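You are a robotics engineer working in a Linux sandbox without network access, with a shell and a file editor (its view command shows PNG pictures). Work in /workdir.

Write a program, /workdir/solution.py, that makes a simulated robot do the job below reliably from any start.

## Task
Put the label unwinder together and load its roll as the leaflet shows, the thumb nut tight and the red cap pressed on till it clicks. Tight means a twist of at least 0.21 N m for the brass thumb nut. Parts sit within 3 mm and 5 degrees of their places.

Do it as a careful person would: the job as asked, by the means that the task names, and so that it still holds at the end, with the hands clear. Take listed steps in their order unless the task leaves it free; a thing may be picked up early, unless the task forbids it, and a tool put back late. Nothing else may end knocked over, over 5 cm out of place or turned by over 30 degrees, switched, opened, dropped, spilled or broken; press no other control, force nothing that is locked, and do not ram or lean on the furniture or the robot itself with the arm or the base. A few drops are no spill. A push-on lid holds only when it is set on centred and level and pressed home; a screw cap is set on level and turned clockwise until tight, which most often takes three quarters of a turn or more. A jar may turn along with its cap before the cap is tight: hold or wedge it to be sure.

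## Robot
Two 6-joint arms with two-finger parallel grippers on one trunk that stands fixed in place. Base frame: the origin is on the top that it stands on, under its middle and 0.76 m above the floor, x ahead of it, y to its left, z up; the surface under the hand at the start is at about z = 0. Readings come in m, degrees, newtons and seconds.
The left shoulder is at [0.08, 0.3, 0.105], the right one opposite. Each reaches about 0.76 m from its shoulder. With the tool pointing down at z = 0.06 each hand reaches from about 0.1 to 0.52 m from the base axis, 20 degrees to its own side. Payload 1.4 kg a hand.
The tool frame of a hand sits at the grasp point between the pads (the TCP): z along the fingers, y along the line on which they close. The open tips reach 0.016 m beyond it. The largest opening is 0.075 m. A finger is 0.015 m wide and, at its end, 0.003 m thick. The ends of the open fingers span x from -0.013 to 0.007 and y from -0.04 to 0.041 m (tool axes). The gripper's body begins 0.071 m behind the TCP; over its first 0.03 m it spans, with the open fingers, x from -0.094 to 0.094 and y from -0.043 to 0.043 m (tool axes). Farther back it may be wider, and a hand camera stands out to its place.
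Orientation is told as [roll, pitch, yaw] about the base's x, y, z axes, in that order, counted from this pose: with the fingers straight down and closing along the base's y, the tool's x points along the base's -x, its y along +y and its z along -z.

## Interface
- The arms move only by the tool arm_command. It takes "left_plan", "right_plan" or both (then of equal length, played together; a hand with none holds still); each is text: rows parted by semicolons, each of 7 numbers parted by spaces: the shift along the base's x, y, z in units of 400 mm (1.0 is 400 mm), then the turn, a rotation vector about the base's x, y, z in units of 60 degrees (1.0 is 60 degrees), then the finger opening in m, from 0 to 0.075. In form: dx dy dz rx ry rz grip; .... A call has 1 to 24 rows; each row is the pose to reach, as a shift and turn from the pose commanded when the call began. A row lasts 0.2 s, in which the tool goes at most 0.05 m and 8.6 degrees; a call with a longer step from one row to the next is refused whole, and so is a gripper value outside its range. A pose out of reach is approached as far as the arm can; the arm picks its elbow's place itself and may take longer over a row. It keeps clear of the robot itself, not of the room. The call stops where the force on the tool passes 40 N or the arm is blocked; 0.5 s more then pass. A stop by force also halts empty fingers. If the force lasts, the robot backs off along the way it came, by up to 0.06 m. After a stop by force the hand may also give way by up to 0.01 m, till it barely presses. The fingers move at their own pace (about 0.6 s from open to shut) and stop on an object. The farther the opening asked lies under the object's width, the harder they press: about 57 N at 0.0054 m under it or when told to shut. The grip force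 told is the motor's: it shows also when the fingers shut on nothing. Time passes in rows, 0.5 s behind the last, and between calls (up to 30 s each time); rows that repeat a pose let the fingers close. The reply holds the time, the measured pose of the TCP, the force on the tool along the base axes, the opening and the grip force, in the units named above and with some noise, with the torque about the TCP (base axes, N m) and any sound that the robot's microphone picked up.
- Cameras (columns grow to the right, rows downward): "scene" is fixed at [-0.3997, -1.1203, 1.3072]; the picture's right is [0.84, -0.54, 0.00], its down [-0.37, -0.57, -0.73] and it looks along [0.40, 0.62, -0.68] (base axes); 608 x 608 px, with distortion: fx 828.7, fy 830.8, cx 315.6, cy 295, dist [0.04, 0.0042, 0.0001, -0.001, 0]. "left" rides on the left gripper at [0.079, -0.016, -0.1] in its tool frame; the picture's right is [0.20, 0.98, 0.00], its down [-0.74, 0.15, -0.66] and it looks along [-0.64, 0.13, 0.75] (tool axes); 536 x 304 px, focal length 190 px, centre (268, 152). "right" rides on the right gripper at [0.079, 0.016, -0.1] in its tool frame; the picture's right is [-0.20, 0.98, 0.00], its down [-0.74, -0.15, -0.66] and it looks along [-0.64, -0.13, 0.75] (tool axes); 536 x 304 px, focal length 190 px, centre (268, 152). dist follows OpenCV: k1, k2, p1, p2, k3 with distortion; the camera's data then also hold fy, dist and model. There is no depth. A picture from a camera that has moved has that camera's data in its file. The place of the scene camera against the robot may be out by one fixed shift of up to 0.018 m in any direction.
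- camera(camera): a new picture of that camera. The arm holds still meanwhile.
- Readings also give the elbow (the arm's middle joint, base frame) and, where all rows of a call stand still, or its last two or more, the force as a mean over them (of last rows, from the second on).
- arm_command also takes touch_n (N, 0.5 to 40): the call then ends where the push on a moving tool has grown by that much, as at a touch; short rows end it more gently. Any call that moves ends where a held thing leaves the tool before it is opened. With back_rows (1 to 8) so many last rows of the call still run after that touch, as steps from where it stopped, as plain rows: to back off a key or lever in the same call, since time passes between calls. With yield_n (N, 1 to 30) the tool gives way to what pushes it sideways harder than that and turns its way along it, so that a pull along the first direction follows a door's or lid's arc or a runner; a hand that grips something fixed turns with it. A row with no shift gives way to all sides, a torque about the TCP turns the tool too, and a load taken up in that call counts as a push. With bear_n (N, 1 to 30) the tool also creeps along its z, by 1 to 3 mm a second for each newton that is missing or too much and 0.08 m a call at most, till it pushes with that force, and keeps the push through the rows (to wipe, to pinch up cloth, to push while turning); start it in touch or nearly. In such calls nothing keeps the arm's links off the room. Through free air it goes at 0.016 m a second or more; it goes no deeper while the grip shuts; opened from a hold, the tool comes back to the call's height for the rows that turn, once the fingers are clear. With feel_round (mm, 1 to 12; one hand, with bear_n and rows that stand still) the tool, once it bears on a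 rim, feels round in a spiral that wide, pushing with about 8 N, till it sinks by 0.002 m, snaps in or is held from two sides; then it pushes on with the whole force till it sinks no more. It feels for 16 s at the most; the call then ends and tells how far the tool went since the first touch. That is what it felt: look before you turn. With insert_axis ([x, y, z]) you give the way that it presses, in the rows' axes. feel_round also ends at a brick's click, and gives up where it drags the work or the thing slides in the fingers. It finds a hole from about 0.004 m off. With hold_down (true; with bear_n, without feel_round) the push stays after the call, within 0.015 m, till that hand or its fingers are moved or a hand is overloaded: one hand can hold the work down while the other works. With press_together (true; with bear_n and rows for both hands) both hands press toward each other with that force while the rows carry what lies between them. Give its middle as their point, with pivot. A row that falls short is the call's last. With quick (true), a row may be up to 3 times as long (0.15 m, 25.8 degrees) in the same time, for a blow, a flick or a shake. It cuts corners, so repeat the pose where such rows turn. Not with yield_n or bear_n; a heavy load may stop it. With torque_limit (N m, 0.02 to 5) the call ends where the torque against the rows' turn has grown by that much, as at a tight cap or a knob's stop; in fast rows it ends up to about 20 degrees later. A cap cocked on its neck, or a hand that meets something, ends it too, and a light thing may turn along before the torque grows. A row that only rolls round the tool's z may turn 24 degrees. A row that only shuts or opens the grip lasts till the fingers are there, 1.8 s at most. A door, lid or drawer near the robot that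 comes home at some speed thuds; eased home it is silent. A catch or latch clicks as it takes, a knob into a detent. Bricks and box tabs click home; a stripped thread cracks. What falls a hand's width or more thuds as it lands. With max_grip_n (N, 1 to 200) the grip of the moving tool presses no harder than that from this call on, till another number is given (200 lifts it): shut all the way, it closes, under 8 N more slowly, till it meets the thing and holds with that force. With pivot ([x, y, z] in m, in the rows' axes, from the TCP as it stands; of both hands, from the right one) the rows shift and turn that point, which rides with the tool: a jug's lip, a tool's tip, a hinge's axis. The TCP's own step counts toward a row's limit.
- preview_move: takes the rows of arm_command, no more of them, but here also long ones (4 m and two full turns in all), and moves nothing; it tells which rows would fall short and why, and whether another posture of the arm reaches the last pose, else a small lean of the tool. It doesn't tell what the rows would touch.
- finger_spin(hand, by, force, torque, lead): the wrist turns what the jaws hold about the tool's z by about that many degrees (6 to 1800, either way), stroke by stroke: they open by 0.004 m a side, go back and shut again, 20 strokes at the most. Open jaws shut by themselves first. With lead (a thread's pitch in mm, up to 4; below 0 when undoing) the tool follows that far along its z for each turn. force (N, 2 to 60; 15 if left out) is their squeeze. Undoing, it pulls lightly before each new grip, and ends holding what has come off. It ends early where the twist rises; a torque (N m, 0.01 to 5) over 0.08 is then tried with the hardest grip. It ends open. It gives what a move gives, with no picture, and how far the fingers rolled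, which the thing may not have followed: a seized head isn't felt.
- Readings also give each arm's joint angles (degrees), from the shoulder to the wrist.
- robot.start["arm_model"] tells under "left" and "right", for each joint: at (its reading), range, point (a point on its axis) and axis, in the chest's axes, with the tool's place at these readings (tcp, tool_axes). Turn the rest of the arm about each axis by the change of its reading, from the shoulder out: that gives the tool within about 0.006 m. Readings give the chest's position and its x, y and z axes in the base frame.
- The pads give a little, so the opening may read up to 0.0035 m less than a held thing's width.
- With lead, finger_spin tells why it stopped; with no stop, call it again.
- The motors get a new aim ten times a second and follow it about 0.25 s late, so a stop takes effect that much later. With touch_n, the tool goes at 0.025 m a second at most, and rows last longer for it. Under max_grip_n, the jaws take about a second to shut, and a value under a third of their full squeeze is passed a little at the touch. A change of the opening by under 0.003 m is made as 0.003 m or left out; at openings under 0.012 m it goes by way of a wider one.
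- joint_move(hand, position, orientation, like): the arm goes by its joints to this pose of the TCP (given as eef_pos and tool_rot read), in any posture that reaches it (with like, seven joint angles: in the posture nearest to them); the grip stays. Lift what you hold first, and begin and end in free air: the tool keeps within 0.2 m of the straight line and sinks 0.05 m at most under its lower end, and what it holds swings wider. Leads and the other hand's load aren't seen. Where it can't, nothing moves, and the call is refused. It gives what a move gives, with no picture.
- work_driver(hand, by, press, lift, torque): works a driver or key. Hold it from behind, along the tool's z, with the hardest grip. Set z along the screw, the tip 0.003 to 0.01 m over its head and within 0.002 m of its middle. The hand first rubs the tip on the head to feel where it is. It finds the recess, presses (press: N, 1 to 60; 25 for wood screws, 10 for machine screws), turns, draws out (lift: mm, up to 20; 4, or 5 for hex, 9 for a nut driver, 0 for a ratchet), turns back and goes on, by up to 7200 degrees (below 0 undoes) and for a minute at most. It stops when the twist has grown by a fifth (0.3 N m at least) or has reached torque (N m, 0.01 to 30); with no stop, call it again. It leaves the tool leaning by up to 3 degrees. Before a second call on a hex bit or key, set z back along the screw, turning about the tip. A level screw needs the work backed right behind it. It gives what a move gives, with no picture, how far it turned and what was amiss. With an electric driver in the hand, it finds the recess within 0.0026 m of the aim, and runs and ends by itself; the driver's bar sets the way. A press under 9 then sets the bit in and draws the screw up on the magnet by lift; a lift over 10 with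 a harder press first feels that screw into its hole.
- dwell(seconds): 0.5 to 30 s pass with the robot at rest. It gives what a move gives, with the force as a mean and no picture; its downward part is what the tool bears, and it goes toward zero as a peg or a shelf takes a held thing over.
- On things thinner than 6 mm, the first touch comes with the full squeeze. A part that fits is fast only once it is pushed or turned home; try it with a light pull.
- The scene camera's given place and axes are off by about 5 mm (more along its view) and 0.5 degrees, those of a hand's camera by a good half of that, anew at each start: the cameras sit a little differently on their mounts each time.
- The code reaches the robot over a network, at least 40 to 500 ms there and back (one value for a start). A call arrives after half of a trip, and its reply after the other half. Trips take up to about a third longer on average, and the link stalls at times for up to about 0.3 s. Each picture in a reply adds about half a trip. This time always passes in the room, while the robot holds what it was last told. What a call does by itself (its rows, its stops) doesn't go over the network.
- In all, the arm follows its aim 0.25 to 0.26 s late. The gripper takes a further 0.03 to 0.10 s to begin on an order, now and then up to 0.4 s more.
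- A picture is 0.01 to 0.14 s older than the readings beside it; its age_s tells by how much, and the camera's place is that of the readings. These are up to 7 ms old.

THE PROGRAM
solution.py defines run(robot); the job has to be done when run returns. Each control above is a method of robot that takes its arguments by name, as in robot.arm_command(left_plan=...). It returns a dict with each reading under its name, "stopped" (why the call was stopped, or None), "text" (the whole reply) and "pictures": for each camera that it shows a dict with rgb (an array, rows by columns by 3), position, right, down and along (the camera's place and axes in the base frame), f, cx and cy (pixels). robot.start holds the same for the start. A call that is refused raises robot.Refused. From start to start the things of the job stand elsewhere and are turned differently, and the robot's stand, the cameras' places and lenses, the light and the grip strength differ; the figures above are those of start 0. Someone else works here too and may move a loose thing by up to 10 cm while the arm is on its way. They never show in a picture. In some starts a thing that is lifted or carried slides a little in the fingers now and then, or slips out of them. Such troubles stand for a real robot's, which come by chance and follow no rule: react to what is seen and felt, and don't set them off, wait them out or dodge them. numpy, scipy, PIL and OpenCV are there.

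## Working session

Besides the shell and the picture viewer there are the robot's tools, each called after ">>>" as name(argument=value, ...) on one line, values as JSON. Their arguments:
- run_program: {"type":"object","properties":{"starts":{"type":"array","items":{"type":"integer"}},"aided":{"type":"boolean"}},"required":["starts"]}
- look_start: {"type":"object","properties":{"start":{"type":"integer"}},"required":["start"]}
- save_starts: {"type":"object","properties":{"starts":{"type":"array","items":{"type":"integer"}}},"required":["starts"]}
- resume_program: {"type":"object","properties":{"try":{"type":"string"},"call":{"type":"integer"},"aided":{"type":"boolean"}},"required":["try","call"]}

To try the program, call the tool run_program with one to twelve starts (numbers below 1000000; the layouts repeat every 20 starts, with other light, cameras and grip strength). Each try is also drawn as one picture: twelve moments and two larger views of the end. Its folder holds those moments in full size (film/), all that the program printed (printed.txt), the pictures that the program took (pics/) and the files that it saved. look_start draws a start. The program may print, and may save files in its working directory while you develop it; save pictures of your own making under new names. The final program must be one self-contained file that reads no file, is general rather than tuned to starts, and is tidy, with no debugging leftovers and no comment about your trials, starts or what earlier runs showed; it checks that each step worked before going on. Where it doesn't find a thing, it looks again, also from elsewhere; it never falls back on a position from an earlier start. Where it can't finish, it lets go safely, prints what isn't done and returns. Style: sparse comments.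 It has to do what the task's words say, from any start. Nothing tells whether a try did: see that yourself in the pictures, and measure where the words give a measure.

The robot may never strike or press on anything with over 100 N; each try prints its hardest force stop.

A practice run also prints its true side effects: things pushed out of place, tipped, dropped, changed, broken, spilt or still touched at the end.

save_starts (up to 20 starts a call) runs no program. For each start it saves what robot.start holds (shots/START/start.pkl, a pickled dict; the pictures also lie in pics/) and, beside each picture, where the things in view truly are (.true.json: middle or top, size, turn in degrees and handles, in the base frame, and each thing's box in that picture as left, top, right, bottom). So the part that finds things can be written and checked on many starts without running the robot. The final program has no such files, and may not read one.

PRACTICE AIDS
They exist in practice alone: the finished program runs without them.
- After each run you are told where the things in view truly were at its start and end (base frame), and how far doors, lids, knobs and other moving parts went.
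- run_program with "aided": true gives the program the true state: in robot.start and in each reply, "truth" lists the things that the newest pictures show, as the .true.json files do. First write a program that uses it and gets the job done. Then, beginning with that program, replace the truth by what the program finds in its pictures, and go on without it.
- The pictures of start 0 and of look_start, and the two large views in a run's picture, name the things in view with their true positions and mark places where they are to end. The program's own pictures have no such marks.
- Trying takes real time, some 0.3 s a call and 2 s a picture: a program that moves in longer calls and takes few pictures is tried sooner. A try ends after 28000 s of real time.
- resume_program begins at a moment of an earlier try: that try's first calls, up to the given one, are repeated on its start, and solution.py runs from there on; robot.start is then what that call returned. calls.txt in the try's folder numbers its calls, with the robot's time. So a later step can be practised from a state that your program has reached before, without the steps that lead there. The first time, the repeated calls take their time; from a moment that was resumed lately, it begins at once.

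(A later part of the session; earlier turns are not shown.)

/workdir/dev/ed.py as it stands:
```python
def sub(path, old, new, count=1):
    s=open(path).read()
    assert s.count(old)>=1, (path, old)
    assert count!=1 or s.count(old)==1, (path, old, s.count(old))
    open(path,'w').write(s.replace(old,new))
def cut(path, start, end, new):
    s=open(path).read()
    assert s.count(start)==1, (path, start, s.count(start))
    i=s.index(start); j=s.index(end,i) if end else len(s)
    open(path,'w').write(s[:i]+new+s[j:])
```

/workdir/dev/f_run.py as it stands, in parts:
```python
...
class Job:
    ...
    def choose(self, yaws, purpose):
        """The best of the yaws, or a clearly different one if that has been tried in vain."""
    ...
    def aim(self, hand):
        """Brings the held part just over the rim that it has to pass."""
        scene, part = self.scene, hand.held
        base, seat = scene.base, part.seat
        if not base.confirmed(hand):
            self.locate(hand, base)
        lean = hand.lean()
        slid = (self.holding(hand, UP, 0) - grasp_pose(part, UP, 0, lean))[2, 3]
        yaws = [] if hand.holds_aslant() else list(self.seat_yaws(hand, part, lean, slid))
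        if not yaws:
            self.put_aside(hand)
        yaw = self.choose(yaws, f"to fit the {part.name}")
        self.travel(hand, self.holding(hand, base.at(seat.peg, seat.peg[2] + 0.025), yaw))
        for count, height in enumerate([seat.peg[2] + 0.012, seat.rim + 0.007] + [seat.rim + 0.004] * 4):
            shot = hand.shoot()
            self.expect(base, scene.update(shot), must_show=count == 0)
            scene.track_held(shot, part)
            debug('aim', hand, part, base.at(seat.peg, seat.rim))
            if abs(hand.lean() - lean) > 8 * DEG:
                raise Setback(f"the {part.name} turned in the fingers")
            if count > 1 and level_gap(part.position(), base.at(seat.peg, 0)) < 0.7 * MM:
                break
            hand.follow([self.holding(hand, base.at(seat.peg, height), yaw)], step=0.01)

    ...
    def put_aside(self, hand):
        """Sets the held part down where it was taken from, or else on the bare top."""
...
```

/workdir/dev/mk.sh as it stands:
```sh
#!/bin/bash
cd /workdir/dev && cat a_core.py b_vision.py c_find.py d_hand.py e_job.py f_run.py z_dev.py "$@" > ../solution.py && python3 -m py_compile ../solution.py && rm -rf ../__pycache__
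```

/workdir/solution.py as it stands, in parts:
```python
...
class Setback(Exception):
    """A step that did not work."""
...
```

>>> run_program(starts=[84,85,86,87,88,89,90,91,92,93,94,95])

```text
start 84: the program ran to its end; ended at 700 s after 463 calls; force stops 0; side effects: none; picture: runs/032_start84/film.png
truly, at the start (base frame, m): unwinder base middle [0.299, -0.199, 0.053], turned -167.0 degrees; brake collar middle [0.232, -0.518, 0.01], turned -106.0 degrees; blue hub flange middle [0.3, 0.146, 0.017], turned -95.0 degrees; blank label roll middle [0.317, -0.547, 0.025], turned -106.0 degrees; orange top flange middle [0.428, 0.134, 0.013], turned -95.0 degrees; guide roller middle [0.299, -0.63, 0.029], turned -106.0 degrees; brass thumb nut middle [0.234, -0.601, 0.012], turned -106.0 degrees; red post cap middle [0.183, -0.571, 0.012], turned -106.0 degrees; left end divider middle [0.445, 0.294, 0.045], turned -91.0 degrees; label unwinder leaflet middle [0.545, -0.216, 0.133], turned -89.0 degrees; flange tray middle [0.364, 0.14, 0.005], turned -95.0 degrees; status card middle [0.602, 0.179, 0.033], turned -91.0 degrees; tall carton middle [0.317, 0.545, 0.143], turned -97.0 degrees; pending sign stand middle [0.663, 0.178, 0.026], turned -91.0 degrees; flat carton middle [0.623, 0.506, 0.053], turned -100.0 degrees; unwinder parts tray middle [0.253, -0.571, 0.01], turned -106.0 degrees
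truly, at the end (base frame, m): unwinder base middle [0.258, -0.115, 0.053], turned -170.0 degrees; blue hub flange middle [0.293, -0.108, 0.039], turned -164.0 degrees; blank label roll middle [0.293, -0.108, 0.05], turned -23.0 degrees; orange top flange middle [0.292, -0.108, 0.079], turned -152.0 degrees; guide roller middle [0.188, -0.106, 0.051], turned 4.0 degrees; brass thumb nut middle [0.292, -0.108, 0.096], turned -43.0 degrees; red post cap middle [0.187, -0.107, 0.086], turned 15.0 degrees; unwinder parts tray middle [0.255, -0.568, 0.01], turned -106.0 degrees; left end divider middle [0.445, 0.294, 0.045], turned -91.0 degrees; tall carton middle [0.317, 0.545, 0.143], turned -97.0 degrees; flange tray middle [0.364, 0.14, 0.005], turned -95.0 degrees; status card middle [0.188, -0.785, 0.033], turned -90.0 degrees; in-progress sign stand middle [0.249, -0.785, 0.026], turned -90.0 degrees; status card middle [0.602, 0.179, 0.033], turned -91.0 degrees; label unwinder leaflet middle [0.545, -0.216, 0.133], turned -89.0 degrees; status card middle [0.388, -0.785, 0.033], turned -90.0 degrees
The unwinder is assembled.

start 85: the program ran to its end; ended at 699 s after 479 calls; force stops 0; side effects: none; picture: runs/032_start85/film.png
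truly, at the start (base frame, m): unwinder base middle [0.251, 0.018, 0.053], turned -146.0 degrees; brake collar middle [0.424, -0.278, 0.01], turned -84.0 degrees; blue hub flange middle [0.227, 0.332, 0.017], turned -94.0 degrees; blank label roll middle [0.514, -0.273, 0.025], turned -84.0 degrees; orange top flange middle [0.355, 0.324, 0.013], turned -94.0 degrees; guide roller middle [0.528, -0.357, 0.029], turned -84.0 degrees; brass thumb nut middle [0.457, -0.355, 0.012], turned -84.0 degrees; red post cap middle [0.398, -0.346, 0.012], turned -84.0 degrees; unwinder parts tray middle [0.463, -0.319, 0.01], turned -84.0 degrees; flange tray middle [0.291, 0.328, 0.005], turned -94.0 degrees; status card middle [0.438, -0.535, 0.033], turned -90.0 degrees; done sign stand middle [0.499, -0.535, 0.026], turned -90.0 degrees; in-progress sign stand middle [0.299, -0.535, 0.026], turned -90.0 degrees; left end divider middle [0.495, 0.544, 0.045], turned -91.0 degrees; status card middle [0.652, 0.429, 0.033], turned -91.0 degrees; status card middle [0.238, -0.535, 0.033], turned -90.0 degrees
truly, at the end (base frame, m): unwinder base middle [0.251, 0.018, 0.053], turned -146.0 degrees; blue hub flange middle [0.28, 0.038, 0.039], turned -126.0 degrees; blank label roll middle [0.28, 0.039, 0.05], turned -30.0 degrees; orange top flange middle [0.28, 0.037, 0.079], turned -100.0 degrees; guide roller middle [0.184, -0.003, 0.051], turned -8.0 degrees; brass thumb nut middle [0.28, 0.037, 0.096], turned -34.0 degrees; red post cap middle [0.183, -0.003, 0.086], turned -9.0 degrees; status card middle [0.238, -0.535, 0.033], turned -90.0 degrees; flange tray middle [0.291, 0.328, 0.005], turned -94.0 degrees; in-progress sign stand middle [0.299, -0.535, 0.026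], turned -90.0 degrees; status card middle [0.438, -0.535, 0.033], turned -90.0 degrees; unwinder parts tray middle [0.464, -0.314, 0.01], turned -85.0 degrees; done sign stand middle [0.499, -0.535, 0.026], turned -90.0 degrees; left end divider middle [0.495, 0.544, 0.045], turned -91.0 degrees; spare lane divider middle [0.515, -0.625, 0.045], turned -90.0 degrees; label unwinder leaflet middle [0.574, 0.028, 0.133], turned -96.0 degrees
The unwinder is assembled.

start 86: the program ran to its end; ended at 761 s after 479 calls; force stops 0; side effects: none; picture: runs/032_start86/film.png
truly, at the start (base frame, m): unwinder base middle [0.26, -0.09, 0.053], turned 24.0 degrees; brake collar middle [0.408, -0.385, 0.01], turned -91.0 degrees; blue hub flange middle [0.248, 0.244, 0.017], turned -92.0 degrees; blank label roll middle [0.498, -0.391, 0.025], turned -91.0 degrees; orange top flange middle [0.376, 0.239, 0.013], turned -92.0 degrees; guide roller middle [0.502, -0.476, 0.029], turned -91.0 degrees; brass thumb nut middle [0.432, -0.466, 0.012], turned -91.0 degrees; red post cap middle [0.374, -0.45, 0.012], turned -91.0 degrees; flange tray middle [0.312, 0.242, 0.005], turned -92.0 degrees; status card middle [0.238, -0.635, 0.033], turned -90.0 degrees; in-progress sign stand middle [0.299, -0.635, 0.026], turned -90.0 degrees; left end divider middle [0.495, 0.444, 0.045], turned -91.0 degrees; unwinder parts tray middle [0.442, -0.431, 0.01], turned -91.0 degrees; status card middle [0.438, -0.635, 0.033], turned -90.0 degrees; status card middle [0.652, 0.329, 0.033], turned -91.0 degrees; done sign stand middle [0.499, -0.635, 0.026], turned -90.0 degrees
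truly, at the end (base frame, m): unwinder base middle [0.26, -0.09, 0.053], turned 24.0 degrees; blue hub flange middle [0.228, -0.104, 0.039], turned -165.0 degrees; blank label roll middle [0.228, -0.103, 0.05], turned -77.0 degrees; orange top flange middle [0.228, -0.104, 0.079], turned -150.0 degrees; guide roller middle [0.331, -0.081, 0.051], turned -51.0 degrees; brass thumb nut middle [0.228, -0.104, 0.096], turned -52.0 degrees; red post cap middle [0.33, -0.081, 0.086], turned -23.0 degrees; flange tray middle [0.312, 0.241, 0.005], turned -92.0 degrees; status card middle [0.238, -0.635, 0.033], turned -90.0 degrees; in-progress sign stand middle [0.299, -0.635, 0.026], turned -90.0 degrees; unwinder parts tray middle [0.443, -0.429, 0.01], turned -90.0 degrees; left end divider middle [0.495, 0.444, 0.045], turned -91.0 degrees; status card middle [0.438, -0.635, 0.033], turned -90.0 degrees; done sign stand middle [0.499, -0.635, 0.026], turned -90.0 degrees; tall carton middle [0.367, 0.695, 0.143], turned -97.0 degrees; status card middle [0.652, 0.329, 0.033], turned -91.0 degrees
The unwinder is assembled.

start 87: the program ran to its end; ended at 667 s after 464 calls; force stops 0; side effects: none; picture: runs/032_start87/film.png
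truly, at the start (base frame, m): unwinder base middle [0.189, -0.036, 0.053], turned 8.0 degrees; brake collar middle [0.41, -0.395, 0.01], turned -80.0 degrees; blue hub flange middle [0.344, 0.303, 0.017], turned -102.0 degrees; blank label roll middle [0.499, -0.385, 0.025], turned -80.0 degrees; orange top flange middle [0.469, 0.277, 0.013], turned -102.0 degrees; guide roller middle [0.519, -0.468, 0.029], turned -80.0 degrees; brass thumb nut middle [0.448, -0.47, 0.012], turned -80.0 degrees; red post cap middle [0.388, -0.465, 0.012], turned -80.0 degrees; flange tray middle [0.406, 0.29, 0.005], turned -102.0 degrees; status card middle [0.238, -0.635, 0.033], turned -90.0 degrees; in-progress sign stand middle [0.299, -0.635, 0.026], turned -90.0 degrees; left end divider middle [0.495, 0.444, 0.045], turned -91.0 degrees; unwinder parts tray middle [0.452, -0.433, 0.01], turned -80.0 degrees; status card middle [0.438, -0.635, 0.033], turned -90.0 degrees; status card middle [0.652, 0.329, 0.033], turned -91.0 degrees; done sign stand middle [0.499, -0.635, 0.026], turned -90.0 degrees
truly, at the end (base frame, m): unwinder base middle [0.189, -0.036, 0.053], turned 8.0 degrees; blue hub flange middle [0.155, -0.04, 0.039], turned -178.0 degrees; blank label roll middle [0.154, -0.041, 0.05], turned -79.0 degrees; orange top flange middle [0.154, -0.04, 0.079], turned -174.0 degrees; guide roller middle [0.26, -0.045, 0.051], turned -8.0 degrees; brass thumb nut middle [0.155, -0.041, 0.096], turned -20.0 degrees; red post cap middle [0.259, -0.046, 0.086], turned -1.0 degrees; flange tray middle [0.406, 0.29, 0.005], turned -102.0 degrees; status card middle [0.238, -0.635, 0.033], turned -90.0 degrees; in-progress sign stand middle [0.299, -0.635,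 0.026], turned -90.0 degrees; unwinder parts tray middle [0.451, -0.433, 0.01], turned -80.0 degrees; left end divider middle [0.495, 0.444, 0.045], turned -91.0 degrees; status card middle [0.438, -0.635, 0.033], turned -90.0 degrees; done sign stand middle [0.499, -0.635, 0.026], turned -90.0 degrees; status card middle [0.652, 0.329, 0.033], turned -91.0 degrees
The unwinder is assembled.

start 88: the program ran to its end; ended at 889 s after 573 calls; force stops 0; side effects: none; picture: runs/032_start88/film.png
truly, at the start (base frame, m): unwinder base middle [0.209, 0.046, 0.053], turned 121.0 degrees; brake collar middle [0.303, -0.308, 0.01], turned -82.0 degrees; blue hub flange middle [0.295, 0.372, 0.017], turned -99.0 degrees; blank label roll middle [0.393, -0.299, 0.025], turned -82.0 degrees; orange top flange middle [0.421, 0.351, 0.013], turned -99.0 degrees; guide roller middle [0.41, -0.383, 0.029], turned -82.0 degrees; brass thumb nut middle [0.339, -0.383, 0.012], turned -82.0 degrees; red post cap middle [0.28, -0.377, 0.012], turned -82.0 degrees; flange tray middle [0.358, 0.362, 0.005], turned -99.0 degrees; unwinder parts tray middle [0.344, -0.347, 0.01], turned -82.0 degrees; status card middle [0.438, -0.535, 0.033], turned -90.0 degrees; done sign stand middle [0.499, -0.535, 0.026], turned -90.0 degrees; in-progress sign stand middle [0.299, -0.535, 0.026], turned -90.0 degrees; left end divider middle [0.495, 0.544, 0.045], turned -91.0 degrees; status card middle [0.652, 0.429, 0.033], turned -91.0 degrees; status card middle [0.238, -0.535, 0.033], turned -90.0 degrees
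truly, at the end (base frame, m): unwinder base middle [0.209, 0.047, 0.053], turned 121.0 degrees; blue hub flange middle [0.227, 0.016, 0.039], turned -114.0 degrees; blank label roll middle [0.228, 0.016, 0.05], turned 22.0 degrees; orange top flange middle [0.227, 0.017, 0.079], turned -173.0 degrees; guide roller middle [0.191, 0.115, 0.051], turned 13.0 degrees; brass thumb nut middle [0.227, 0.017, 0.096], turned -6.0 degrees; red post cap middle [0.191, 0.115, 0.086], turned 8.0 degrees; status card middle [0.238, -0.535, 0.033], turned -90.0 degrees; flange tray middle [0.358, 0.361, 0.005], turned -99.0 degrees; in-progress sign stand middle [0.299, -0.535, 0.026], turned -90.0 degrees; unwinder parts tray middle [0.345, -0.35, 0.01], turned -81.0 degrees; status card middle [0.438, -0.535, 0.033], turned -90.0 degrees; done sign stand middle [0.499, -0.535, 0.026], turned -90.0 degrees; left end divider middle [0.495, 0.544, 0.045], turned -91.0 degrees; spare lane divider middle [0.515, -0.625, 0.045], turned -90.0 degrees; label unwinder leaflet middle [0.547, 0.014, 0.133], turned -102.0 degrees
The unwinder is assembled.

start 89: the program ran to its end; ended at 751 s after 548 calls; force stops 0; side effects: none; picture: runs/032_start89/film.png
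truly, at the start (base frame, m): unwinder base middle [0.231, -0.199, 0.053], turned 12.0 degrees; brake collar middle [0.255, -0.513, 0.01], turned -77.0 degrees; blue hub flange middle [0.314, 0.151, 0.017], turned -91.0 degrees; blank label roll middle [0.344, -0.498, 0.025], turned -77.0 degrees; orange top flange middle [0.442, 0.15, 0.013], turned -91.0 degrees; guide roller middle [0.367, -0.58, 0.029], turned -77.0 degrees; brass thumb nut middle [0.297, -0.586, 0.012], turned -77.0 degrees; red post cap middle [0.237, -0.584, 0.012], turned -77.0 degrees; left end divider middle [0.445, 0.344, 0.045], turned -91.0 degrees; label unwinder leaflet middle [0.52, -0.163, 0.133], turned -94.0 degrees; flange tray middle [0.378, 0.151, 0.005], turned -91.0 degrees; status card middle [0.602, 0.229, 0.033], turned -91.0 degrees; pending sign stand middle [0.663, 0.228, 0.026], turned -91.0 degrees; unwinder parts tray middle [0.299, -0.549, 0.01], turned -77.0 degrees; tall carton middle [0.317, 0.595, 0.143], turned -97.0 degrees; flat carton middle [0.623, 0.556, 0.053], turned -100.0 degrees
truly, at the end (base frame, m): unwinder base middle [0.231, -0.199, 0.053], turned 12.0 degrees; blue hub flange middle [0.197, -0.207, 0.039], turned -155.0 degrees; blank label roll middle [0.197, -0.206, 0.05], turned -26.0 degrees; orange top flange middle [0.197, -0.207, 0.079], turned 179.0 degrees; guide roller middle [0.302, -0.206, 0.051], turned -54.0 degrees; brass thumb nut middle [0.196, -0.206, 0.096], turned 9.0 degrees; red post cap middle [0.301, -0.205, 0.086], turned 3.0 degrees; unwinder parts tray middle [0.296, -0.551, 0.01], turned -77.0 degrees; left end divider middle [0.445, 0.344, 0.045], turned -91.0 degrees; flange tray middle [0.378, 0.151,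 0.005], turned -91.0 degrees; tall carton middle [0.317, 0.595, 0.143], turned -97.0 degrees; status card middle [0.188, -0.735, 0.033], turned -90.0 degrees; in-progress sign stand middle [0.249, -0.735, 0.026], turned -90.0 degrees; status card middle [0.388, -0.735, 0.033], turned -90.0 degrees; done sign stand middle [0.449, -0.735, 0.026], turned -90.0 degrees; label unwinder leaflet middle [0.52, -0.163, 0.133], turned -94.0 degrees
The unwinder is assembled.

start 90: the program ran to its end; ended at 672 s after 471 calls; force stops 0; side effects: none; picture: runs/032_start90/film.png
truly, at the start (base frame, m): unwinder base middle [0.252, -0.131, 0.053], turned -160.0 degrees; brake collar middle [0.313, -0.488, 0.01], turned -99.0 degrees; blue hub flange middle [0.246, 0.133, 0.017], turned -87.0 degrees; blank label roll middle [0.401, -0.507, 0.025], turned -99.0 degrees; orange top flange middle [0.374, 0.14, 0.013], turned -87.0 degrees; guide roller middle [0.393, -0.592, 0.029], turned -99.0 degrees; brass thumb nut middle [0.325, -0.571, 0.012], turned -99.0 degrees; red post cap middle [0.27, -0.548, 0.012], turned -99.0 degrees; left end divider middle [0.495, 0.344, 0.045], turned -91.0 degrees; unwinder parts tray middle [0.341, -0.538, 0.01], turned -99.0 degrees; flange tray middle [0.31, 0.137, 0.005], turned -87.0 degrees; status card middle [0.238, -0.735, 0.033], turned -90.0 degrees; in-progress sign stand middle [0.299, -0.735, 0.026], turned -90.0 degrees; status card middle [0.652, 0.229, 0.033], turned -91.0 degrees; tall carton middle [0.367, 0.595, 0.143], turned -97.0 degrees; pending sign stand middle [0.713, 0.228, 0.026], turned -91.0 degrees
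truly, at the end (base frame, m): unwinder base middle [0.252, -0.131, 0.053], turned -160.0 degrees; blue hub flange middle [0.285, -0.118, 0.039], turned -145.0 degrees; blank label roll middle [0.285, -0.118, 0.05], turned -26.0 degrees; orange top flange middle [0.285, -0.118, 0.079], turned -162.0 degrees; guide roller middle [0.182, -0.135, 0.051], turned -64.0 degrees; brass thumb nut middle [0.285, -0.119, 0.096], turned 11.0 degrees; red post cap middle [0.181, -0.136, 0.086], turned 11.0 degrees; flange tray middle [0.31, 0.136, 0.005], turned -87.0 degrees; unwinder parts tray middle [0.341, -0.538, 0.01], turned -99.0 degrees; left end divider middle [0.495, 0.344, 0.045], turned -91.0 degrees; status card middle [0.238, -0.735, 0.033], turned -90.0 degrees; in-progress sign stand middle [0.299, -0.735, 0.026], turned -90.0 degrees; status card middle [0.438, -0.735, 0.033], turned -90.0 degrees; status card middle [0.652, 0.229, 0.033], turned -91.0 degrees
The unwinder is assembled.

start 91: the program ran to its end; ended at 1006 s after 658 calls; force stops 0; side effects: none; picture: runs/032_start91/film.png
truly, at the start (base frame, m): unwinder base middle [0.294, -0.21, 0.053], turned 75.0 degrees; brake collar middle [0.324, -0.493, 0.01], turned -76.0 degrees; blue hub flange middle [0.338, 0.199, 0.017], turned -93.0 degrees; blank label roll middle [0.413, -0.475, 0.025], turned -76.0 degrees; orange top flange middle [0.465, 0.192, 0.013], turned -93.0 degrees; guide roller middle [0.438, -0.557, 0.029], turned -76.0 degrees; brass thumb nut middle [0.368, -0.564, 0.012], turned -76.0 degrees; red post cap middle [0.308, -0.564, 0.012], turned -76.0 degrees; left end divider middle [0.495, 0.344, 0.045], turned -91.0 degrees; flange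 tray middle [0.402, 0.196, 0.005], turned -93.0 degrees; unwinder parts tray middle [0.369, -0.528, 0.01], turned -76.0 degrees; status card middle [0.238, -0.735, 0.033], turned -90.0 degrees; in-progress sign stand middle [0.299, -0.735, 0.026], turned -90.0 degrees; status card middle [0.652, 0.229, 0.033], turned -91.0 degrees; tall carton middle [0.367, 0.595, 0.143], turned -97.0 degrees; pending sign stand middle [0.713, 0.228, 0.026], turned -91.0 degrees
truly, at the end (base frame, m): unwinder base middle [0.313, -0.126, 0.053], turned 74.0 degrees; blue hub flange middle [0.303, -0.159, 0.039], turned -76.0 degrees; blank label roll middle [0.303, -0.159, 0.05], turned 58.0 degrees; orange top flange middle [0.304, -0.159, 0.079], turned -70.0 degrees; brass thumb nut middle [0.304, -0.159, 0.096], turned -8.0 degrees; flange tray middle [0.401, 0.195, 0.005], turned -93.0 degrees; unwinder parts tray middle [0.372, -0.526, 0.01], turned -76.0 degrees; left end divider middle [0.495, 0.344, 0.045], turned -91.0 degrees; tall carton middle [0.367, 0.595, 0.143], turned -97.0 degrees; status card middle [0.238, -0.735, 0.033], turned -90.0 degrees; in-progress sign stand middle [0.299, -0.735, 0.026], turned -90.0 degrees; status card middle [0.438, -0.735, 0.033], turned -90.0 degrees; status card middle [0.652, 0.229, 0.033], turned -91.0 degrees
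The unwinder is assembled.

start 92: the program ran to its end; ended at 884 s after 505 calls; force stops 0; side effects: none; picture: runs/032_start92/film.png
truly, at the start (base frame, m): unwinder base middle [0.229, -0.216, 0.053], turned 60.0 degrees; brake collar middle [0.231, -0.566, 0.01], turned -83.0 degrees; blue hub flange middle [0.318, 0.094, 0.017], turned -72.0 degrees; blank label roll middle [0.321, -0.559, 0.025], turned -83.0 degrees; orange top flange middle [0.44, 0.132, 0.013], turned -72.0 degrees; guide roller middle [0.337, -0.643, 0.029], turned -83.0 degrees; brass thumb nut middle [0.266, -0.642, 0.012], turned -83.0 degrees; red post cap middle [0.206, -0.634, 0.012], turned -83.0 degrees; left end divider middle [0.445, 0.294, 0.045], turned -91.0 degrees; status card middle [0.188, -0.785, 0.033], turned -90.0 degrees; flange tray middle [0.379, 0.113, 0.005], turned -72.0 degrees; in-progress sign stand middle [0.249, -0.785, 0.026], turned -90.0 degrees; unwinder parts tray middle [0.271, -0.606, 0.01], turned -83.0 degrees; status card middle [0.602, 0.179, 0.033], turned -91.0 degrees; tall carton middle [0.317, 0.545, 0.143], turned -97.0 degrees; pending sign stand middle [0.663, 0.178, 0.026], turned -91.0 degrees
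truly, at the end (base frame, m): unwinder base middle [0.229, -0.216, 0.053], turned 60.0 degrees; blue hub flange middle [0.212, -0.246, 0.039], turned -151.0 degrees; blank label roll middle [0.212, -0.245, 0.05], turned -42.0 degrees; orange top flange middle [0.212, -0.247, 0.079], turned -174.0 degrees; guide roller middle [0.281, -0.167, 0.051], turned -45.0 degrees; brass thumb nut middle [0.212, -0.247, 0.096], turned -5.0 degrees; red post cap middle [0.28, -0.167, 0.086], turned 11.0 degrees; unwinder parts tray middle [0.27, -0.605, 0.01], turned -83.0 degrees; flange tray middle [0.379, 0.113, 0.005], turned -72.0 degrees; label unwinder leaflet middle [0.469, -0.255, 0.133], turned -96.0 degrees; status card middle [0.188, -0.785, 0.033], turned -90.0 degrees; in-progress sign stand middle [0.249, -0.785, 0.026], turned -90.0 degrees; status card middle [0.602, 0.179, 0.033], turned -91.0 degrees; status card middle [0.388, -0.785, 0.033], turned -90.0 degrees
The unwinder is assembled.

start 93: the program ran to its end; ended at 857 s after 492 calls; force stops 0; side effects: none; picture: runs/032_start93/film.png
truly, at the start (base frame, m): unwinder base middle [0.21, -0.048, 0.053], turned 180.0 degrees; brake collar middle [0.313, -0.396, 0.01], turned -94.0 degrees; blue hub flange middle [0.271, 0.262, 0.017], turned -88.0 degrees; blank label roll middle [0.402, -0.407, 0.025], turned -94.0 degrees; orange top flange middle [0.399, 0.267, 0.013], turned -88.0 degrees; guide roller middle [0.402, -0.492, 0.029], turned -94.0 degrees; brass thumb nut middle [0.332, -0.477, 0.012], turned -94.0 degrees; red post cap middle [0.276, -0.458, 0.012], turned -94.0 degrees; flange tray middle [0.335, 0.265, 0.005], turned -88.0 degrees; unwinder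 parts tray middle [0.345, -0.443, 0.01], turned -94.0 degrees; status card middle [0.238, -0.635, 0.033], turned -90.0 degrees; in-progress sign stand middle [0.299, -0.635, 0.026], turned -90.0 degrees; left end divider middle [0.495, 0.444, 0.045], turned -91.0 degrees; status card middle [0.438, -0.635, 0.033], turned -90.0 degrees; status card middle [0.652, 0.329, 0.033], turned -91.0 degrees; done sign stand middle [0.499, -0.635, 0.026], turned -90.0 degrees
truly, at the end (base frame, m): unwinder base middle [0.21, -0.048, 0.053], turned 180.0 degrees; blue hub flange middle [0.245, -0.049, 0.039], turned -142.0 degrees; blank label roll middle [0.245, -0.049, 0.05], turned -21.0 degrees; orange top flange middle [0.244, -0.048, 0.079], turned -144.0 degrees; guide roller middle [0.141, -0.028, 0.051], turned 6.0 degrees; brass thumb nut middle [0.245, -0.048, 0.096], turned -45.0 degrees; red post cap middle [0.142, -0.028, 0.086], turned 11.0 degrees; flange tray middle [0.335, 0.265, 0.005], turned -88.0 degrees; unwinder parts tray middle [0.342, -0.446, 0.01], turned -93.0 degrees; status card middle [0.238, -0.635, 0.033], turned -90.0 degrees; in-progress sign stand middle [0.299, -0.635, 0.026], turned -90.0 degrees; left end divider middle [0.495, 0.444, 0.045], turned -91.0 degrees; status card middle [0.438, -0.635, 0.033], turned -90.0 degrees; done sign stand middle [0.499, -0.635, 0.026], turned -90.0 degrees; tall carton middle [0.367, 0.695, 0.143], turned -97.0 degrees; status card middle [0.652, 0.329, 0.033], turned -91.0 degrees
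The unwinder is assembled.

start 94: the program ran to its end; ended at 841 s after 473 calls; force stops 0; side effects: none; picture: runs/032_start94/film.png
truly, at the start (base frame, m): unwinder base middle [0.2, -0.008, 0.053], turned 177.0 degrees; brake collar middle [0.316, -0.306, 0.01], turned -69.0 degrees; blue hub flange middle [0.285, 0.386, 0.017], turned -89.0 degrees; blank label roll middle [0.402, -0.279, 0.025], turned -69.0 degrees; orange top flange middle [0.413, 0.388, 0.013], turned -89.0 degrees; guide roller middle [0.437, -0.357, 0.029], turned -69.0 degrees; brass thumb nut middle [0.368, -0.372, 0.012], turned -69.0 degrees; red post cap middle [0.308, -0.379, 0.012], turned -69.0 degrees; unwinder parts tray middle [0.365, -0.336, 0.01], turned -69.0 degrees; flange tray middle [0.349, 0.387, 0.005], turned -89.0 degrees; label unwinder leaflet middle [0.527, 0.033, 0.133], turned -74.0 degrees; status card middle [0.438, -0.535, 0.033], turned -90.0 degrees; done sign stand middle [0.499, -0.535, 0.026], turned -90.0 degrees; in-progress sign stand middle [0.299, -0.535, 0.026], turned -90.0 degrees; status card middle [0.238, -0.535, 0.033], turned -90.0 degrees; spare lane divider middle [0.515, -0.625, 0.045], turned -90.0 degrees
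truly, at the end (base frame, m): unwinder base middle [0.2, -0.008, 0.053], turned 177.0 degrees; blue hub flange middle [0.235, -0.009, 0.039], turned -169.0 degrees; orange top flange middle [0.235, -0.01, 0.079], turned -167.0 degrees; guide roller middle [0.134, 0.017, 0.051], turned 7.0 degrees; brass thumb nut middle [0.235, -0.01, 0.096], turned -12.0 degrees; status card middle [0.238, -0.535, 0.033], turned -90.0 degrees; in-progress sign stand middle [0.299, -0.535, 0.026], turned -90.0 degrees; flange tray middle [0.349, 0.387, 0.005], turned -89.0 degrees; unwinder parts tray middle [0.365, -0.336, 0.01], turned -69.0 degrees; status card middle [0.438, -0.535, 0.033], turned -90.0 degrees; done sign stand middle [0.499, -0.535, 0.026], turned -90.0 degrees; left end divider middle [0.495, 0.544, 0.045], turned -91.0 degrees; label unwinder leaflet middle [0.527, 0.033, 0.133], turned -74.0 degrees; spare lane divider middle [0.515, -0.625, 0.045], turned -90.0 degrees; spare lane divider middle [0.515, -0.675, 0.045], turned -90.0 degrees
The unwinder is assembled.

start 95: the program ran to its end; ended at 848 s after 495 calls; force stops 0; side effects: none; picture: runs/032_start95/film.png
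truly, at the start (base frame, m): unwinder base middle [0.205, -0.145, 0.053], turned -63.0 degrees; brake collar middle [0.258, -0.427, 0.01], turned -88.0 degrees; blue hub flange middle [0.259, 0.218, 0.017], turned -90.0 degrees; blank label roll middle [0.348, -0.429, 0.025], turned -88.0 degrees; orange top flange middle [0.387, 0.217, 0.013], turned -90.0 degrees; guide roller middle [0.356, -0.514, 0.029], turned -88.0 degrees; brass thumb nut middle [0.286, -0.506, 0.012], turned -88.0 degrees; red post cap middle [0.228, -0.493, 0.012], turned -88.0 degrees; left end divider middle [0.445, 0.394, 0.045], turned -91.0 degrees; unwinder parts tray middle [0.295, -0.471, 0.01], turned -88.0 degrees; flange tray middle [0.323, 0.218, 0.005], turned -90.0 degrees; status card middle [0.188, -0.685, 0.033], turned -90.0 degrees; in-progress sign stand middle [0.249, -0.685, 0.026], turned -90.0 degrees; status card middle [0.602, 0.279, 0.033], turned -91.0 degrees; status card middle [0.388, -0.685, 0.033], turned -90.0 degrees; pending sign stand middle [0.663, 0.278, 0.026], turned -91.0 degrees
truly, at the end (base frame, m): unwinder base middle [0.205, -0.145, 0.053], turned -63.0 degrees; blue hub flange middle [0.189, -0.114, 0.039], turned -161.0 degrees; blank label roll middle [0.189, -0.115, 0.05], turned -10.0 degrees; orange top flange middle [0.188, -0.114, 0.079], turned 174.0 degrees; guide roller middle [0.218, -0.215, 0.051], turned -43.0 degrees; brass thumb nut middle [0.189, -0.114, 0.096], turned -43.0 degrees; red post cap middle [0.217, -0.215, 0.086], turned -7.0 degrees; flange tray middle [0.323, 0.219, 0.005], turned -90.0 degrees; unwinder parts tray middle [0.294, -0.472, 0.01], turned -89.0 degrees; left end divider middle [0.445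, 0.394, 0.045], turned -91.0 degrees; status card middle [0.188, -0.685, 0.033], turned -90.0 degrees; in-progress sign stand middle [0.249, -0.685, 0.026], turned -90.0 degrees; status card middle [0.388, -0.685, 0.033], turned -90.0 degrees; status card middle [0.602, 0.279, 0.033], turned -91.0 degrees; done sign stand middle [0.449, -0.685, 0.026], turned -90.0 degrees; pending sign stand middle [0.663, 0.278, 0.026], turned -91.0 degrees
The unwinder is assembled.
```

```bash
cd /workdir; grep -H Setback runs/032_*/debug.txt | cut -c1-150; for d in runs/032_*; do echo -n "$d: "; grep -h " height " $d/debug.txt | awk '{printf "%.0f ", $NF}'; echo; done; ls runs/032_start91 | grep -v fit_; cat dev/sum.sh
```

```text
runs/032_start86/debug.txt:Setback: the brake collar slipped out of the fingers.
runs/032_start88/debug.txt:Setback: no hand pose to fit the label roll.
runs/032_start88/debug.txt:Setback: the thumb nut slipped out of the fingers.
runs/032_start88/debug.txt:Setback: the guide roller slipped out of the fingers.
runs/032_start89/debug.txt:Setback: the orange top flange is not where it was.
runs/032_start91/debug.txt:Setback: no hand pose to fit the label roll.
runs/032_start91/debug.txt:Setback: the label roll slipped out of the fingers.
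runs/032_start91/debug.txt:Setback: the orange top flange slipped out of the fingers.
runs/032_start93/debug.txt:Setback: the label roll slipped out of the fingers.
runs/032_start94/debug.txt:Setback: the blue hub flange is not where it was.
runs/032_start95/debug.txt:Setback: the orange top flange is not where it was.
runs/032_start95/debug.txt:Setback: the guide roller slipped out of the fingers.
runs/032_start84: 14 26 30 72 97 89 27 79 
runs/032_start85: 14 26 30 72 97 88 27 79 
runs/032_start86: 14 26 29 71 97 89 27 78 
runs/032_start87: 14 25 29 71 96 88 26 78 
runs/032_start88: 14 26 30 71 96 89 26 78 
runs/032_start89: 14 26 29 71 96 88 26 78 
runs/032_start90: 14 26 29 71 97 88 27 79 
runs/032_start91: 14 25 30 70 95 88 26 77 
runs/032_start92: 14 26 29 71 96 88 27 78 
runs/032_start93: 14 26 30 71 96 88 26 79 
runs/032_start94: 14 26 30 71 96 89 26 79 
runs/032_start95: 14 26 29 71 97 88 27 78 
calls.txt
debug.txt
film
film.png
log.pkl
pics
printed.txt
solution.py
state_hub.pkl
state_thumb.pkl
#!/bin/bash
# one compact summary per run folder
for d in /workdir/runs/$1_start*; do echo "== $(basename $d): $(grep -E ' plan ' $d/debug.txt | sed -E "s/.*\('(.).*', ([0-9]+)\)/\1\2/; s/.*None/-/" | tr '\n' ' ') | $(grep ' height ' $d/debug.txt | awk '{printf "%.0f ", $NF}') | re99 $(grep -c 're 99' $d/debug.txt) fails $(grep -c 'track.*FAIL' $d/debug.txt) feel $(grep -c feel_round $d/debug.txt)"; grep -B1 -E "Setback|Traceback|Not done" $d/debug.txt | awk '/^#/{n=$1} /Setback|Traceback|Not done/{print "   " n, $0}' | cut -c1-140 | head -${2:-12}; done
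```

View /workdir/runs/032_start91/film.png

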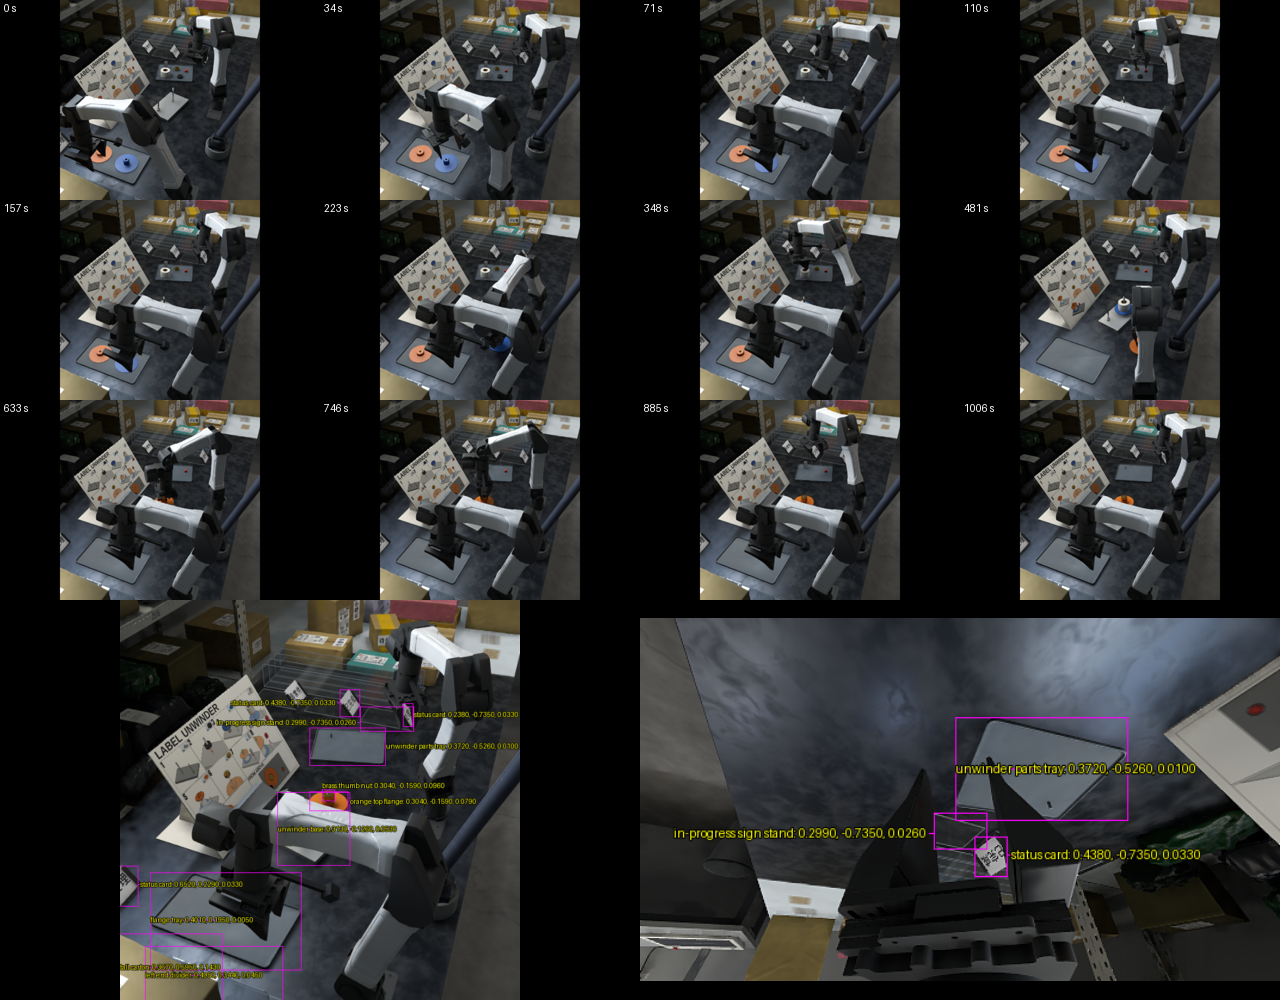

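```bash
cd /workdir/dev; cat > ends.py <<'EOF'
import sys,glob,cv2,numpy as np
tiles=[]
for d in sorted(glob.glob(f'/workdir/runs/{sys.argv[1]}_start*'),key=lambda d:int(d.split('start')[-1])):
    fs=sorted([f for f in glob.glob(d+'/pics/*.png') if 'scene' not in f],key=lambda f:int(f.split('/')[-1].split('_')[0]))
    im=cv2.imread(fs[-1])[:230]
    im=(255*(im/255.)**.75).astype(np.uint8)
    cv2.putText(im,d.split('_')[-1]+' '+fs[-1].split('/')[-1],(3,14),0,.45,(0,255,255),1)
    tiles.append(im)
while len(tiles)%3: tiles.append(0*tiles[0])
cv2.imwrite('/tmp/pic.png',np.vstack([np.hstack(tiles[i:i+3]) for i in range(0,len(tiles),3)]))
EOF
python3 ends.py 032; for s in 88 91; do echo == $s; grep -n -B14 -A12 "no hand pose to fit" ../runs/032_start$s/debug.txt | grep -E "label roll|Setback|arm_command|spots" | cut -c1-200; done
```

```text
== 88
187-#166 track label roll OK sup 0.87 sh 1.00 su 2.1 re 2.5 [ 392.1 -300.7    4.7] true None None
190-#171 track label roll OK sup 0.87 sh 1.00 su 1.5 re 2.5 [ 391.9 -300.7    5. ] true None None
194-#172 arm_command {'max_grip_n': 30} t 223.5 F [-0.3, 0.5, 1.1] M [-0.01, 0.01, 0.02] op 0.0567 27.0 STOP None []
195-#173 track label roll OK sup 0.86 sh 0.97 su 1.2 re 0.0 [ 391.8 -302.1    5.6] true None None inhand [-0.4 -0.4 21.3] [ 0.1 -0.4]
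196-#173 held label roll [-0.4 -0.4 21.3] dx [-0.1 -0.4  0.4] [ 0.1 -0.4 -0. ] op 0.0567 27.0 F [-0.3  0.5  1.1]
197-#175 track label roll OK sup 0.65 sh 0.96 su 5.2 re 99.0 [ 388.  -301.9   31.4] true None None inhand [ 3.7 -0.4 50. ] [-0.5 -2.3]
198-#175 held label roll [ 3.7 -0.4 50. ] dx [ -1.7  -0.4 -28.6] [-0.5 -2.3 -0. ] op 0.0561 27.4 F [-0.8  0.6 -1.8]
199-#178 track label roll OK sup 0.89 sh 0.97 su 1.3 re 99.0 [ 393.3 -301.2   59.1] true None None inhand [ 3.  -0.5 54.3] [-0.3 -1.8]
200:Setback: no hand pose to fit the label roll.
201-#189 track label roll OK sup 0.95 sh 1.00 su 0.7 re 14.0 [ 391.5 -301.6    4.2] true None None
205-#189 plan label roll ('right', 0)
206-#191 track label roll OK sup 0.95 sh 1.00 su 2.2 re 2.5 [ 391.3 -301.     5.5] true None None
208-#193 track label roll OK sup 0.94 sh 1.00 su 1.4 re 2.5 [ 391.3 -301.1    5.2] true None None
210-#198 track label roll OK sup 0.98 sh 1.00 su 2.5 re 2.5 [ 391.3 -301.1    5.1] true None None
== 91
202-#200 track label roll OK sup 0.69 sh 1.00 su 2.4 re 2.5 [ 413.8 -476.5    4.7] true None None
205-#207 track label roll OK sup 0.81 sh 1.00 su 1.4 re 3.1 [ 414.  -476.3    4.7] true None None
209-#208 arm_command {'max_grip_n': 30} t 270.2 F [-0.5, 0.3, 1.3] M [-0.03, 0.02, -0.01] op 0.0566 27.3 STOP None []
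210-#209 track label roll OK sup 0.84 sh 0.96 su 0.6 re 0.0 [ 413.7 -475.4    5. ] true None None inhand [-0.1  0.2 21.9] [0.1 0.1]
211-#209 held label roll [-0.1  0.2 21.9] dx [-0.1  0.2  0.3] [0.1 0.1 0. ] op 0.0566 27.3 F [-0.5  0.3  1.3]
212-#211 track label roll OK sup 0.74 sh 0.95 su 5.2 re 99.0 [ 410.7 -474.6   28.5] true None None inhand [ 2.6  0.  51.8] [-0.2  1.2]
213-#211 held label roll [ 2.6  0.  51.8] dx [ -2.9   0.  -29.6] [-0.2  1.2  0. ] op 0.0559 27.0 F [-0.4  0.3 -2.9]
214-#214 track label roll OK sup 0.67 sh 0.96 su 2.1 re 0.0 [ 414.1 -476.5   64.8] true None None inhand [ 2.3 -0.1 51.9] [-0.4  0.8]
215:Setback: no hand pose to fit the label roll.
216-#228 track label roll OK sup 0.95 sh 1.00 su 0.5 re 13.5 [ 415.2 -476.5    5.6] true None None
220-#228 plan label roll ('right', 0)
221-#230 track label roll OK sup 0.74 sh 1.00 su 1.3 re 2.5 [ 415.  -476.4    6. ] true None None
225-#233 track label roll OK sup 0.85 sh 1.00 su 1.1 re 2.5 [ 415.4 -476.8    5.2] true None None
```

View /tmp/pic.png

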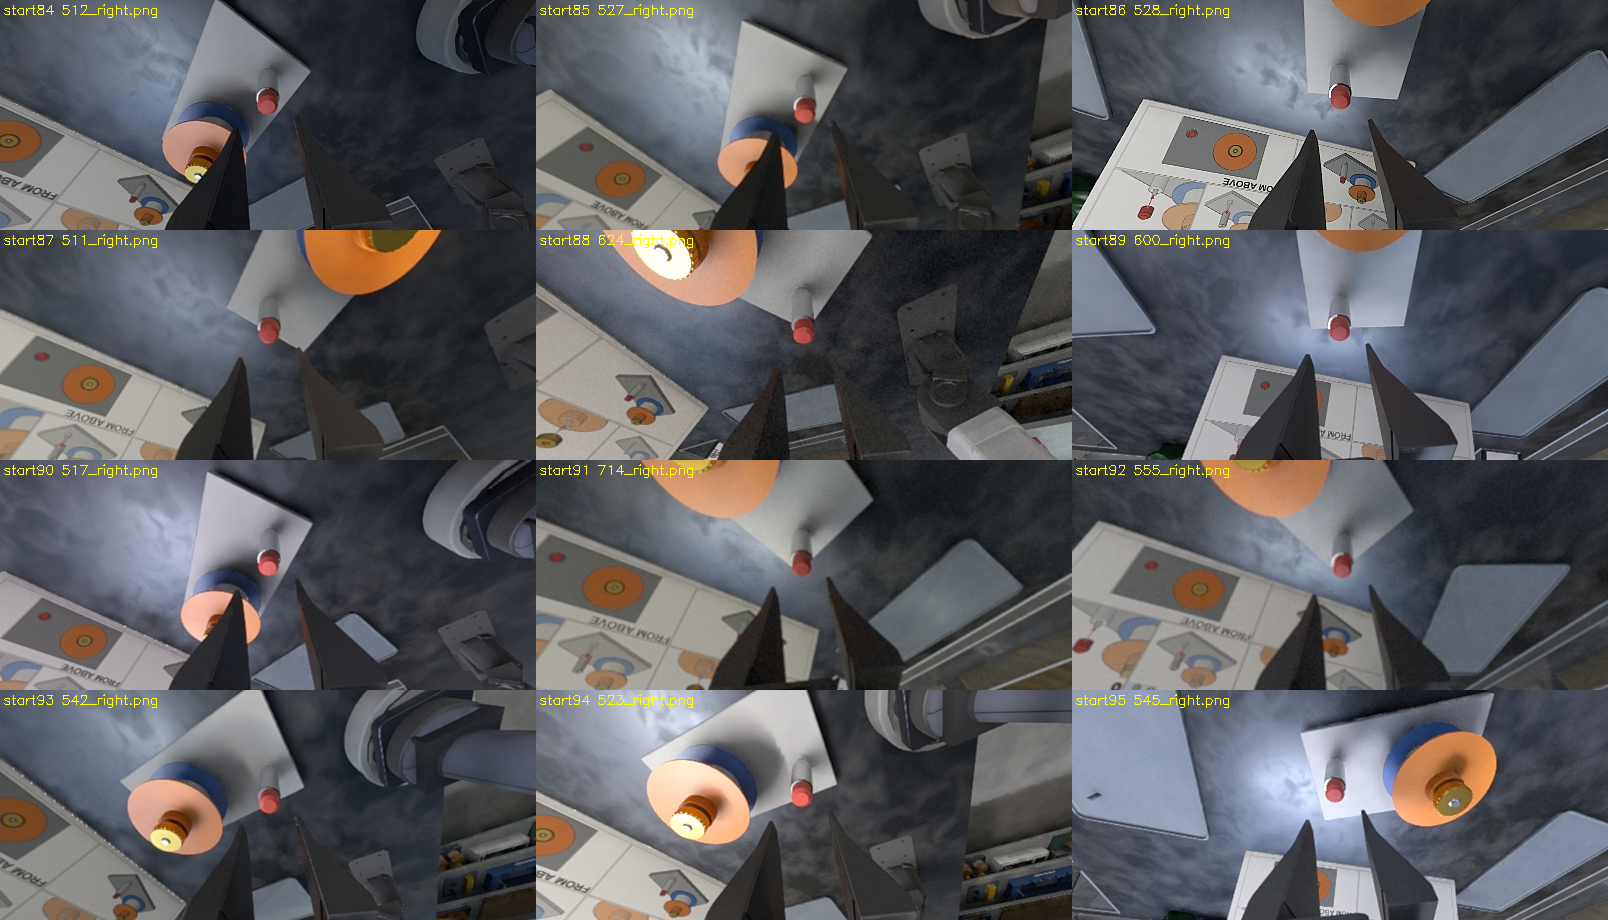

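```bash
cd /workdir; grep -ho "heard: [a-z ,]*" runs/03[012]_*/debug.txt | sort | uniq -c; grep -H "heard: " runs/03[012]_*/debug.txt | grep -v snap | cut -c1-220; for d in runs/032_*; do echo -n "$(basename $d) "; grep -h " idle " $d/debug.txt | cut -c1-110 | tr '\n' ' '; grep -h dwell $d/debug.txt | tail -1 | grep -o "M \[[^]]*\]"; done
cd dev; python3 - <<'EOF'
from ed import sub
sub('f_run.py', '''            self.put_aside(hand)
        yaw = self.choose(yaws, f"to fit the {part.name}")
''', '''            self.put_aside(hand)
            raise Setback(f"the {part.name} could not be fitted as it was held")
        yaw = self.choose(yaws, f"to fit the {part.name}")
''')
EOF
python3 mkfinal.py; cp ../solution.py /tmp/final033.py; cd ..; python3 -c "import solution" ; rm -rf __pycache__; grep -nE "debug|checkpoint|open\(|pickle|truth|imwrite|time\." solution.py; grep -n "#" solution.py; tail -32 solution.py
```

```text
     35 heard: snap
      1 heard: thud
      1 heard: thud, thud
runs/030_start60/debug.txt:#445 arm_command {} t 820.1 F [0.7, 0.9, 1.8] M [0.02, 0.04, -0.01] op 0.0061 0.1 STOP stopped in row 11 (right hand): the held thing left the tool; the commanded pose is now the measured one [
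runs/032_start88/debug.txt:#268 arm_command {} t 340.4 F [-1.1, -2.3, -1.8] M [0.05, 0.02, 0.03] op 0.0133 0.0 STOP stopped in row 19 (right hand): the held thing left the tool; the commanded pose is now the measured one
032_start84 #361 idle [-0.002  0.062  0.025  0.045  0.023  0.043  0.008  0.082  0.036  0.021  0.022] M [-0.11, -0.2, 0.4]
032_start85 #389 idle [-0.021  0.031  0.035  0.048  0.04   0.034  0.005  0.015  0.077 -0.027  0.003  0.094] M [0.02, -0.01, 0.42]
032_start86 #385 idle [ 0.028 -0.006  0.016  0.014  0.023 -0.006  0.027  0.04   0.021  0.023  0.041  0.041] M [0.1, 0.27, 0.38]
032_start87 #374 idle [0.01  0.049 0.04  0.016 0.011 0.033 0.003 0.043 0.021 0.049 0.03  0.057] M [0.05, 0.01, 0.37]
032_start88 #416 idle [-0.051  0.011  0.     0.049  0.009 -0.     0.04   0.02   0.021  0.009  0.04   0.039] M [0.05, 0.25, 0.41]
032_start89 #447 idle [ 0.049  0.021  0.03   0.038  0.031  0.02   0.019  0.05  -0.01   0.011 -0.009] M [-0.02, 0.07, 0.37]
032_start90 #361 idle [ 0.06   0.01   0.021 -0.     0.008  0.06   0.041  0.017  0.04   0.034  0.012] M [0.01, 0.12, 0.41]
032_start91 #549 idle [0.051 0.044 0.031 0.102 0.047 0.079 0.047 0.048 0.023 0.056 0.022 0.072] M [0.06, 0.08, 0.43]
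032_start92 #406 idle [ 0.056  0.008  0.052  0.012  0.008 -0.028  0.038 -0.013 -0.004 -0.004  0.049  0.015] M [0.29, 0.21, 0.37]
032_start93 #407 idle [-0.008  0.038 -0.003  0.004  0.03  -0.019  0.021  0.012  0.011  0.054  0.049  0.053] M [0.05, 0.15, 0.39]
032_start94 #375 idle [-0.009  0.01   0.024  0.04   0.045  0.023  0.005  0.011  0.033  0.029  0.024  0.04 ] M [0.05, 0.14, 0.41]
032_start95 #375 idle [ 0.047 -0.015  0.029  0.04   0.02   0.077  0.023  0.038  0.02   0.044  0.048  0.059] M [0.02, -0.02, 0.46]
undefined set()
1895 lines
29:# The hands keep in front of this slope between the trays, where the leaflet leans.
31:# This far to the side of the parts they keep above the signs.
530:            # All points of one edge share an unknown bias, which is taken out here.
955:# Heights of a part's underside: at the rim it has to get over, where it is let go, and where it belongs.
1175:                # On its side or upside down, more of a part's edges are faint, most so brass on brass.
1285:        self.nut_lift = 2 * MM  # keeps the fingertips off the wider hub under the nut
1307:    # Finding things
1441:    # Planning
1538:    # Handling
1682:    # Fitting
    def attempt_to(self, action, *arguments):
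        """Runs the action. After a setback it backs the hands off and returns False."""
        try:
            action(*arguments)
            return True
        except (Setback, self.robot.Refused) as trouble:
            print(f"Setback: {trouble}.")
        for hand in (self.right, self.left) * 2:
            with suppress(Setback, self.robot.Refused):
                self.back_off(hand)
        return False

    def run(self):
        for hand in (self.right, self.left):
            self.attempt_to(self.park, hand)
        to_do = list(self.scene.parts)
        while to_do and self.attempt < 12:
            if self.attempt_to(self.install, to_do[0]):
                to_do, self.grasps, self.attempt = to_do[1:], [], 0
            else:
                self.attempt += 1
        self.attempt = 0
        for hand in (self.right, self.left):
            for _ in range(3):
                if hand.held:
                    self.attempt_to(self.put_aside, hand)
            self.attempt_to(self.park, hand)
        print("Not done: " + ", ".join(part.name for part in to_do) + "." if to_do else "The unwinder is assembled.")


def run(robot):
    Job(robot).run()
```

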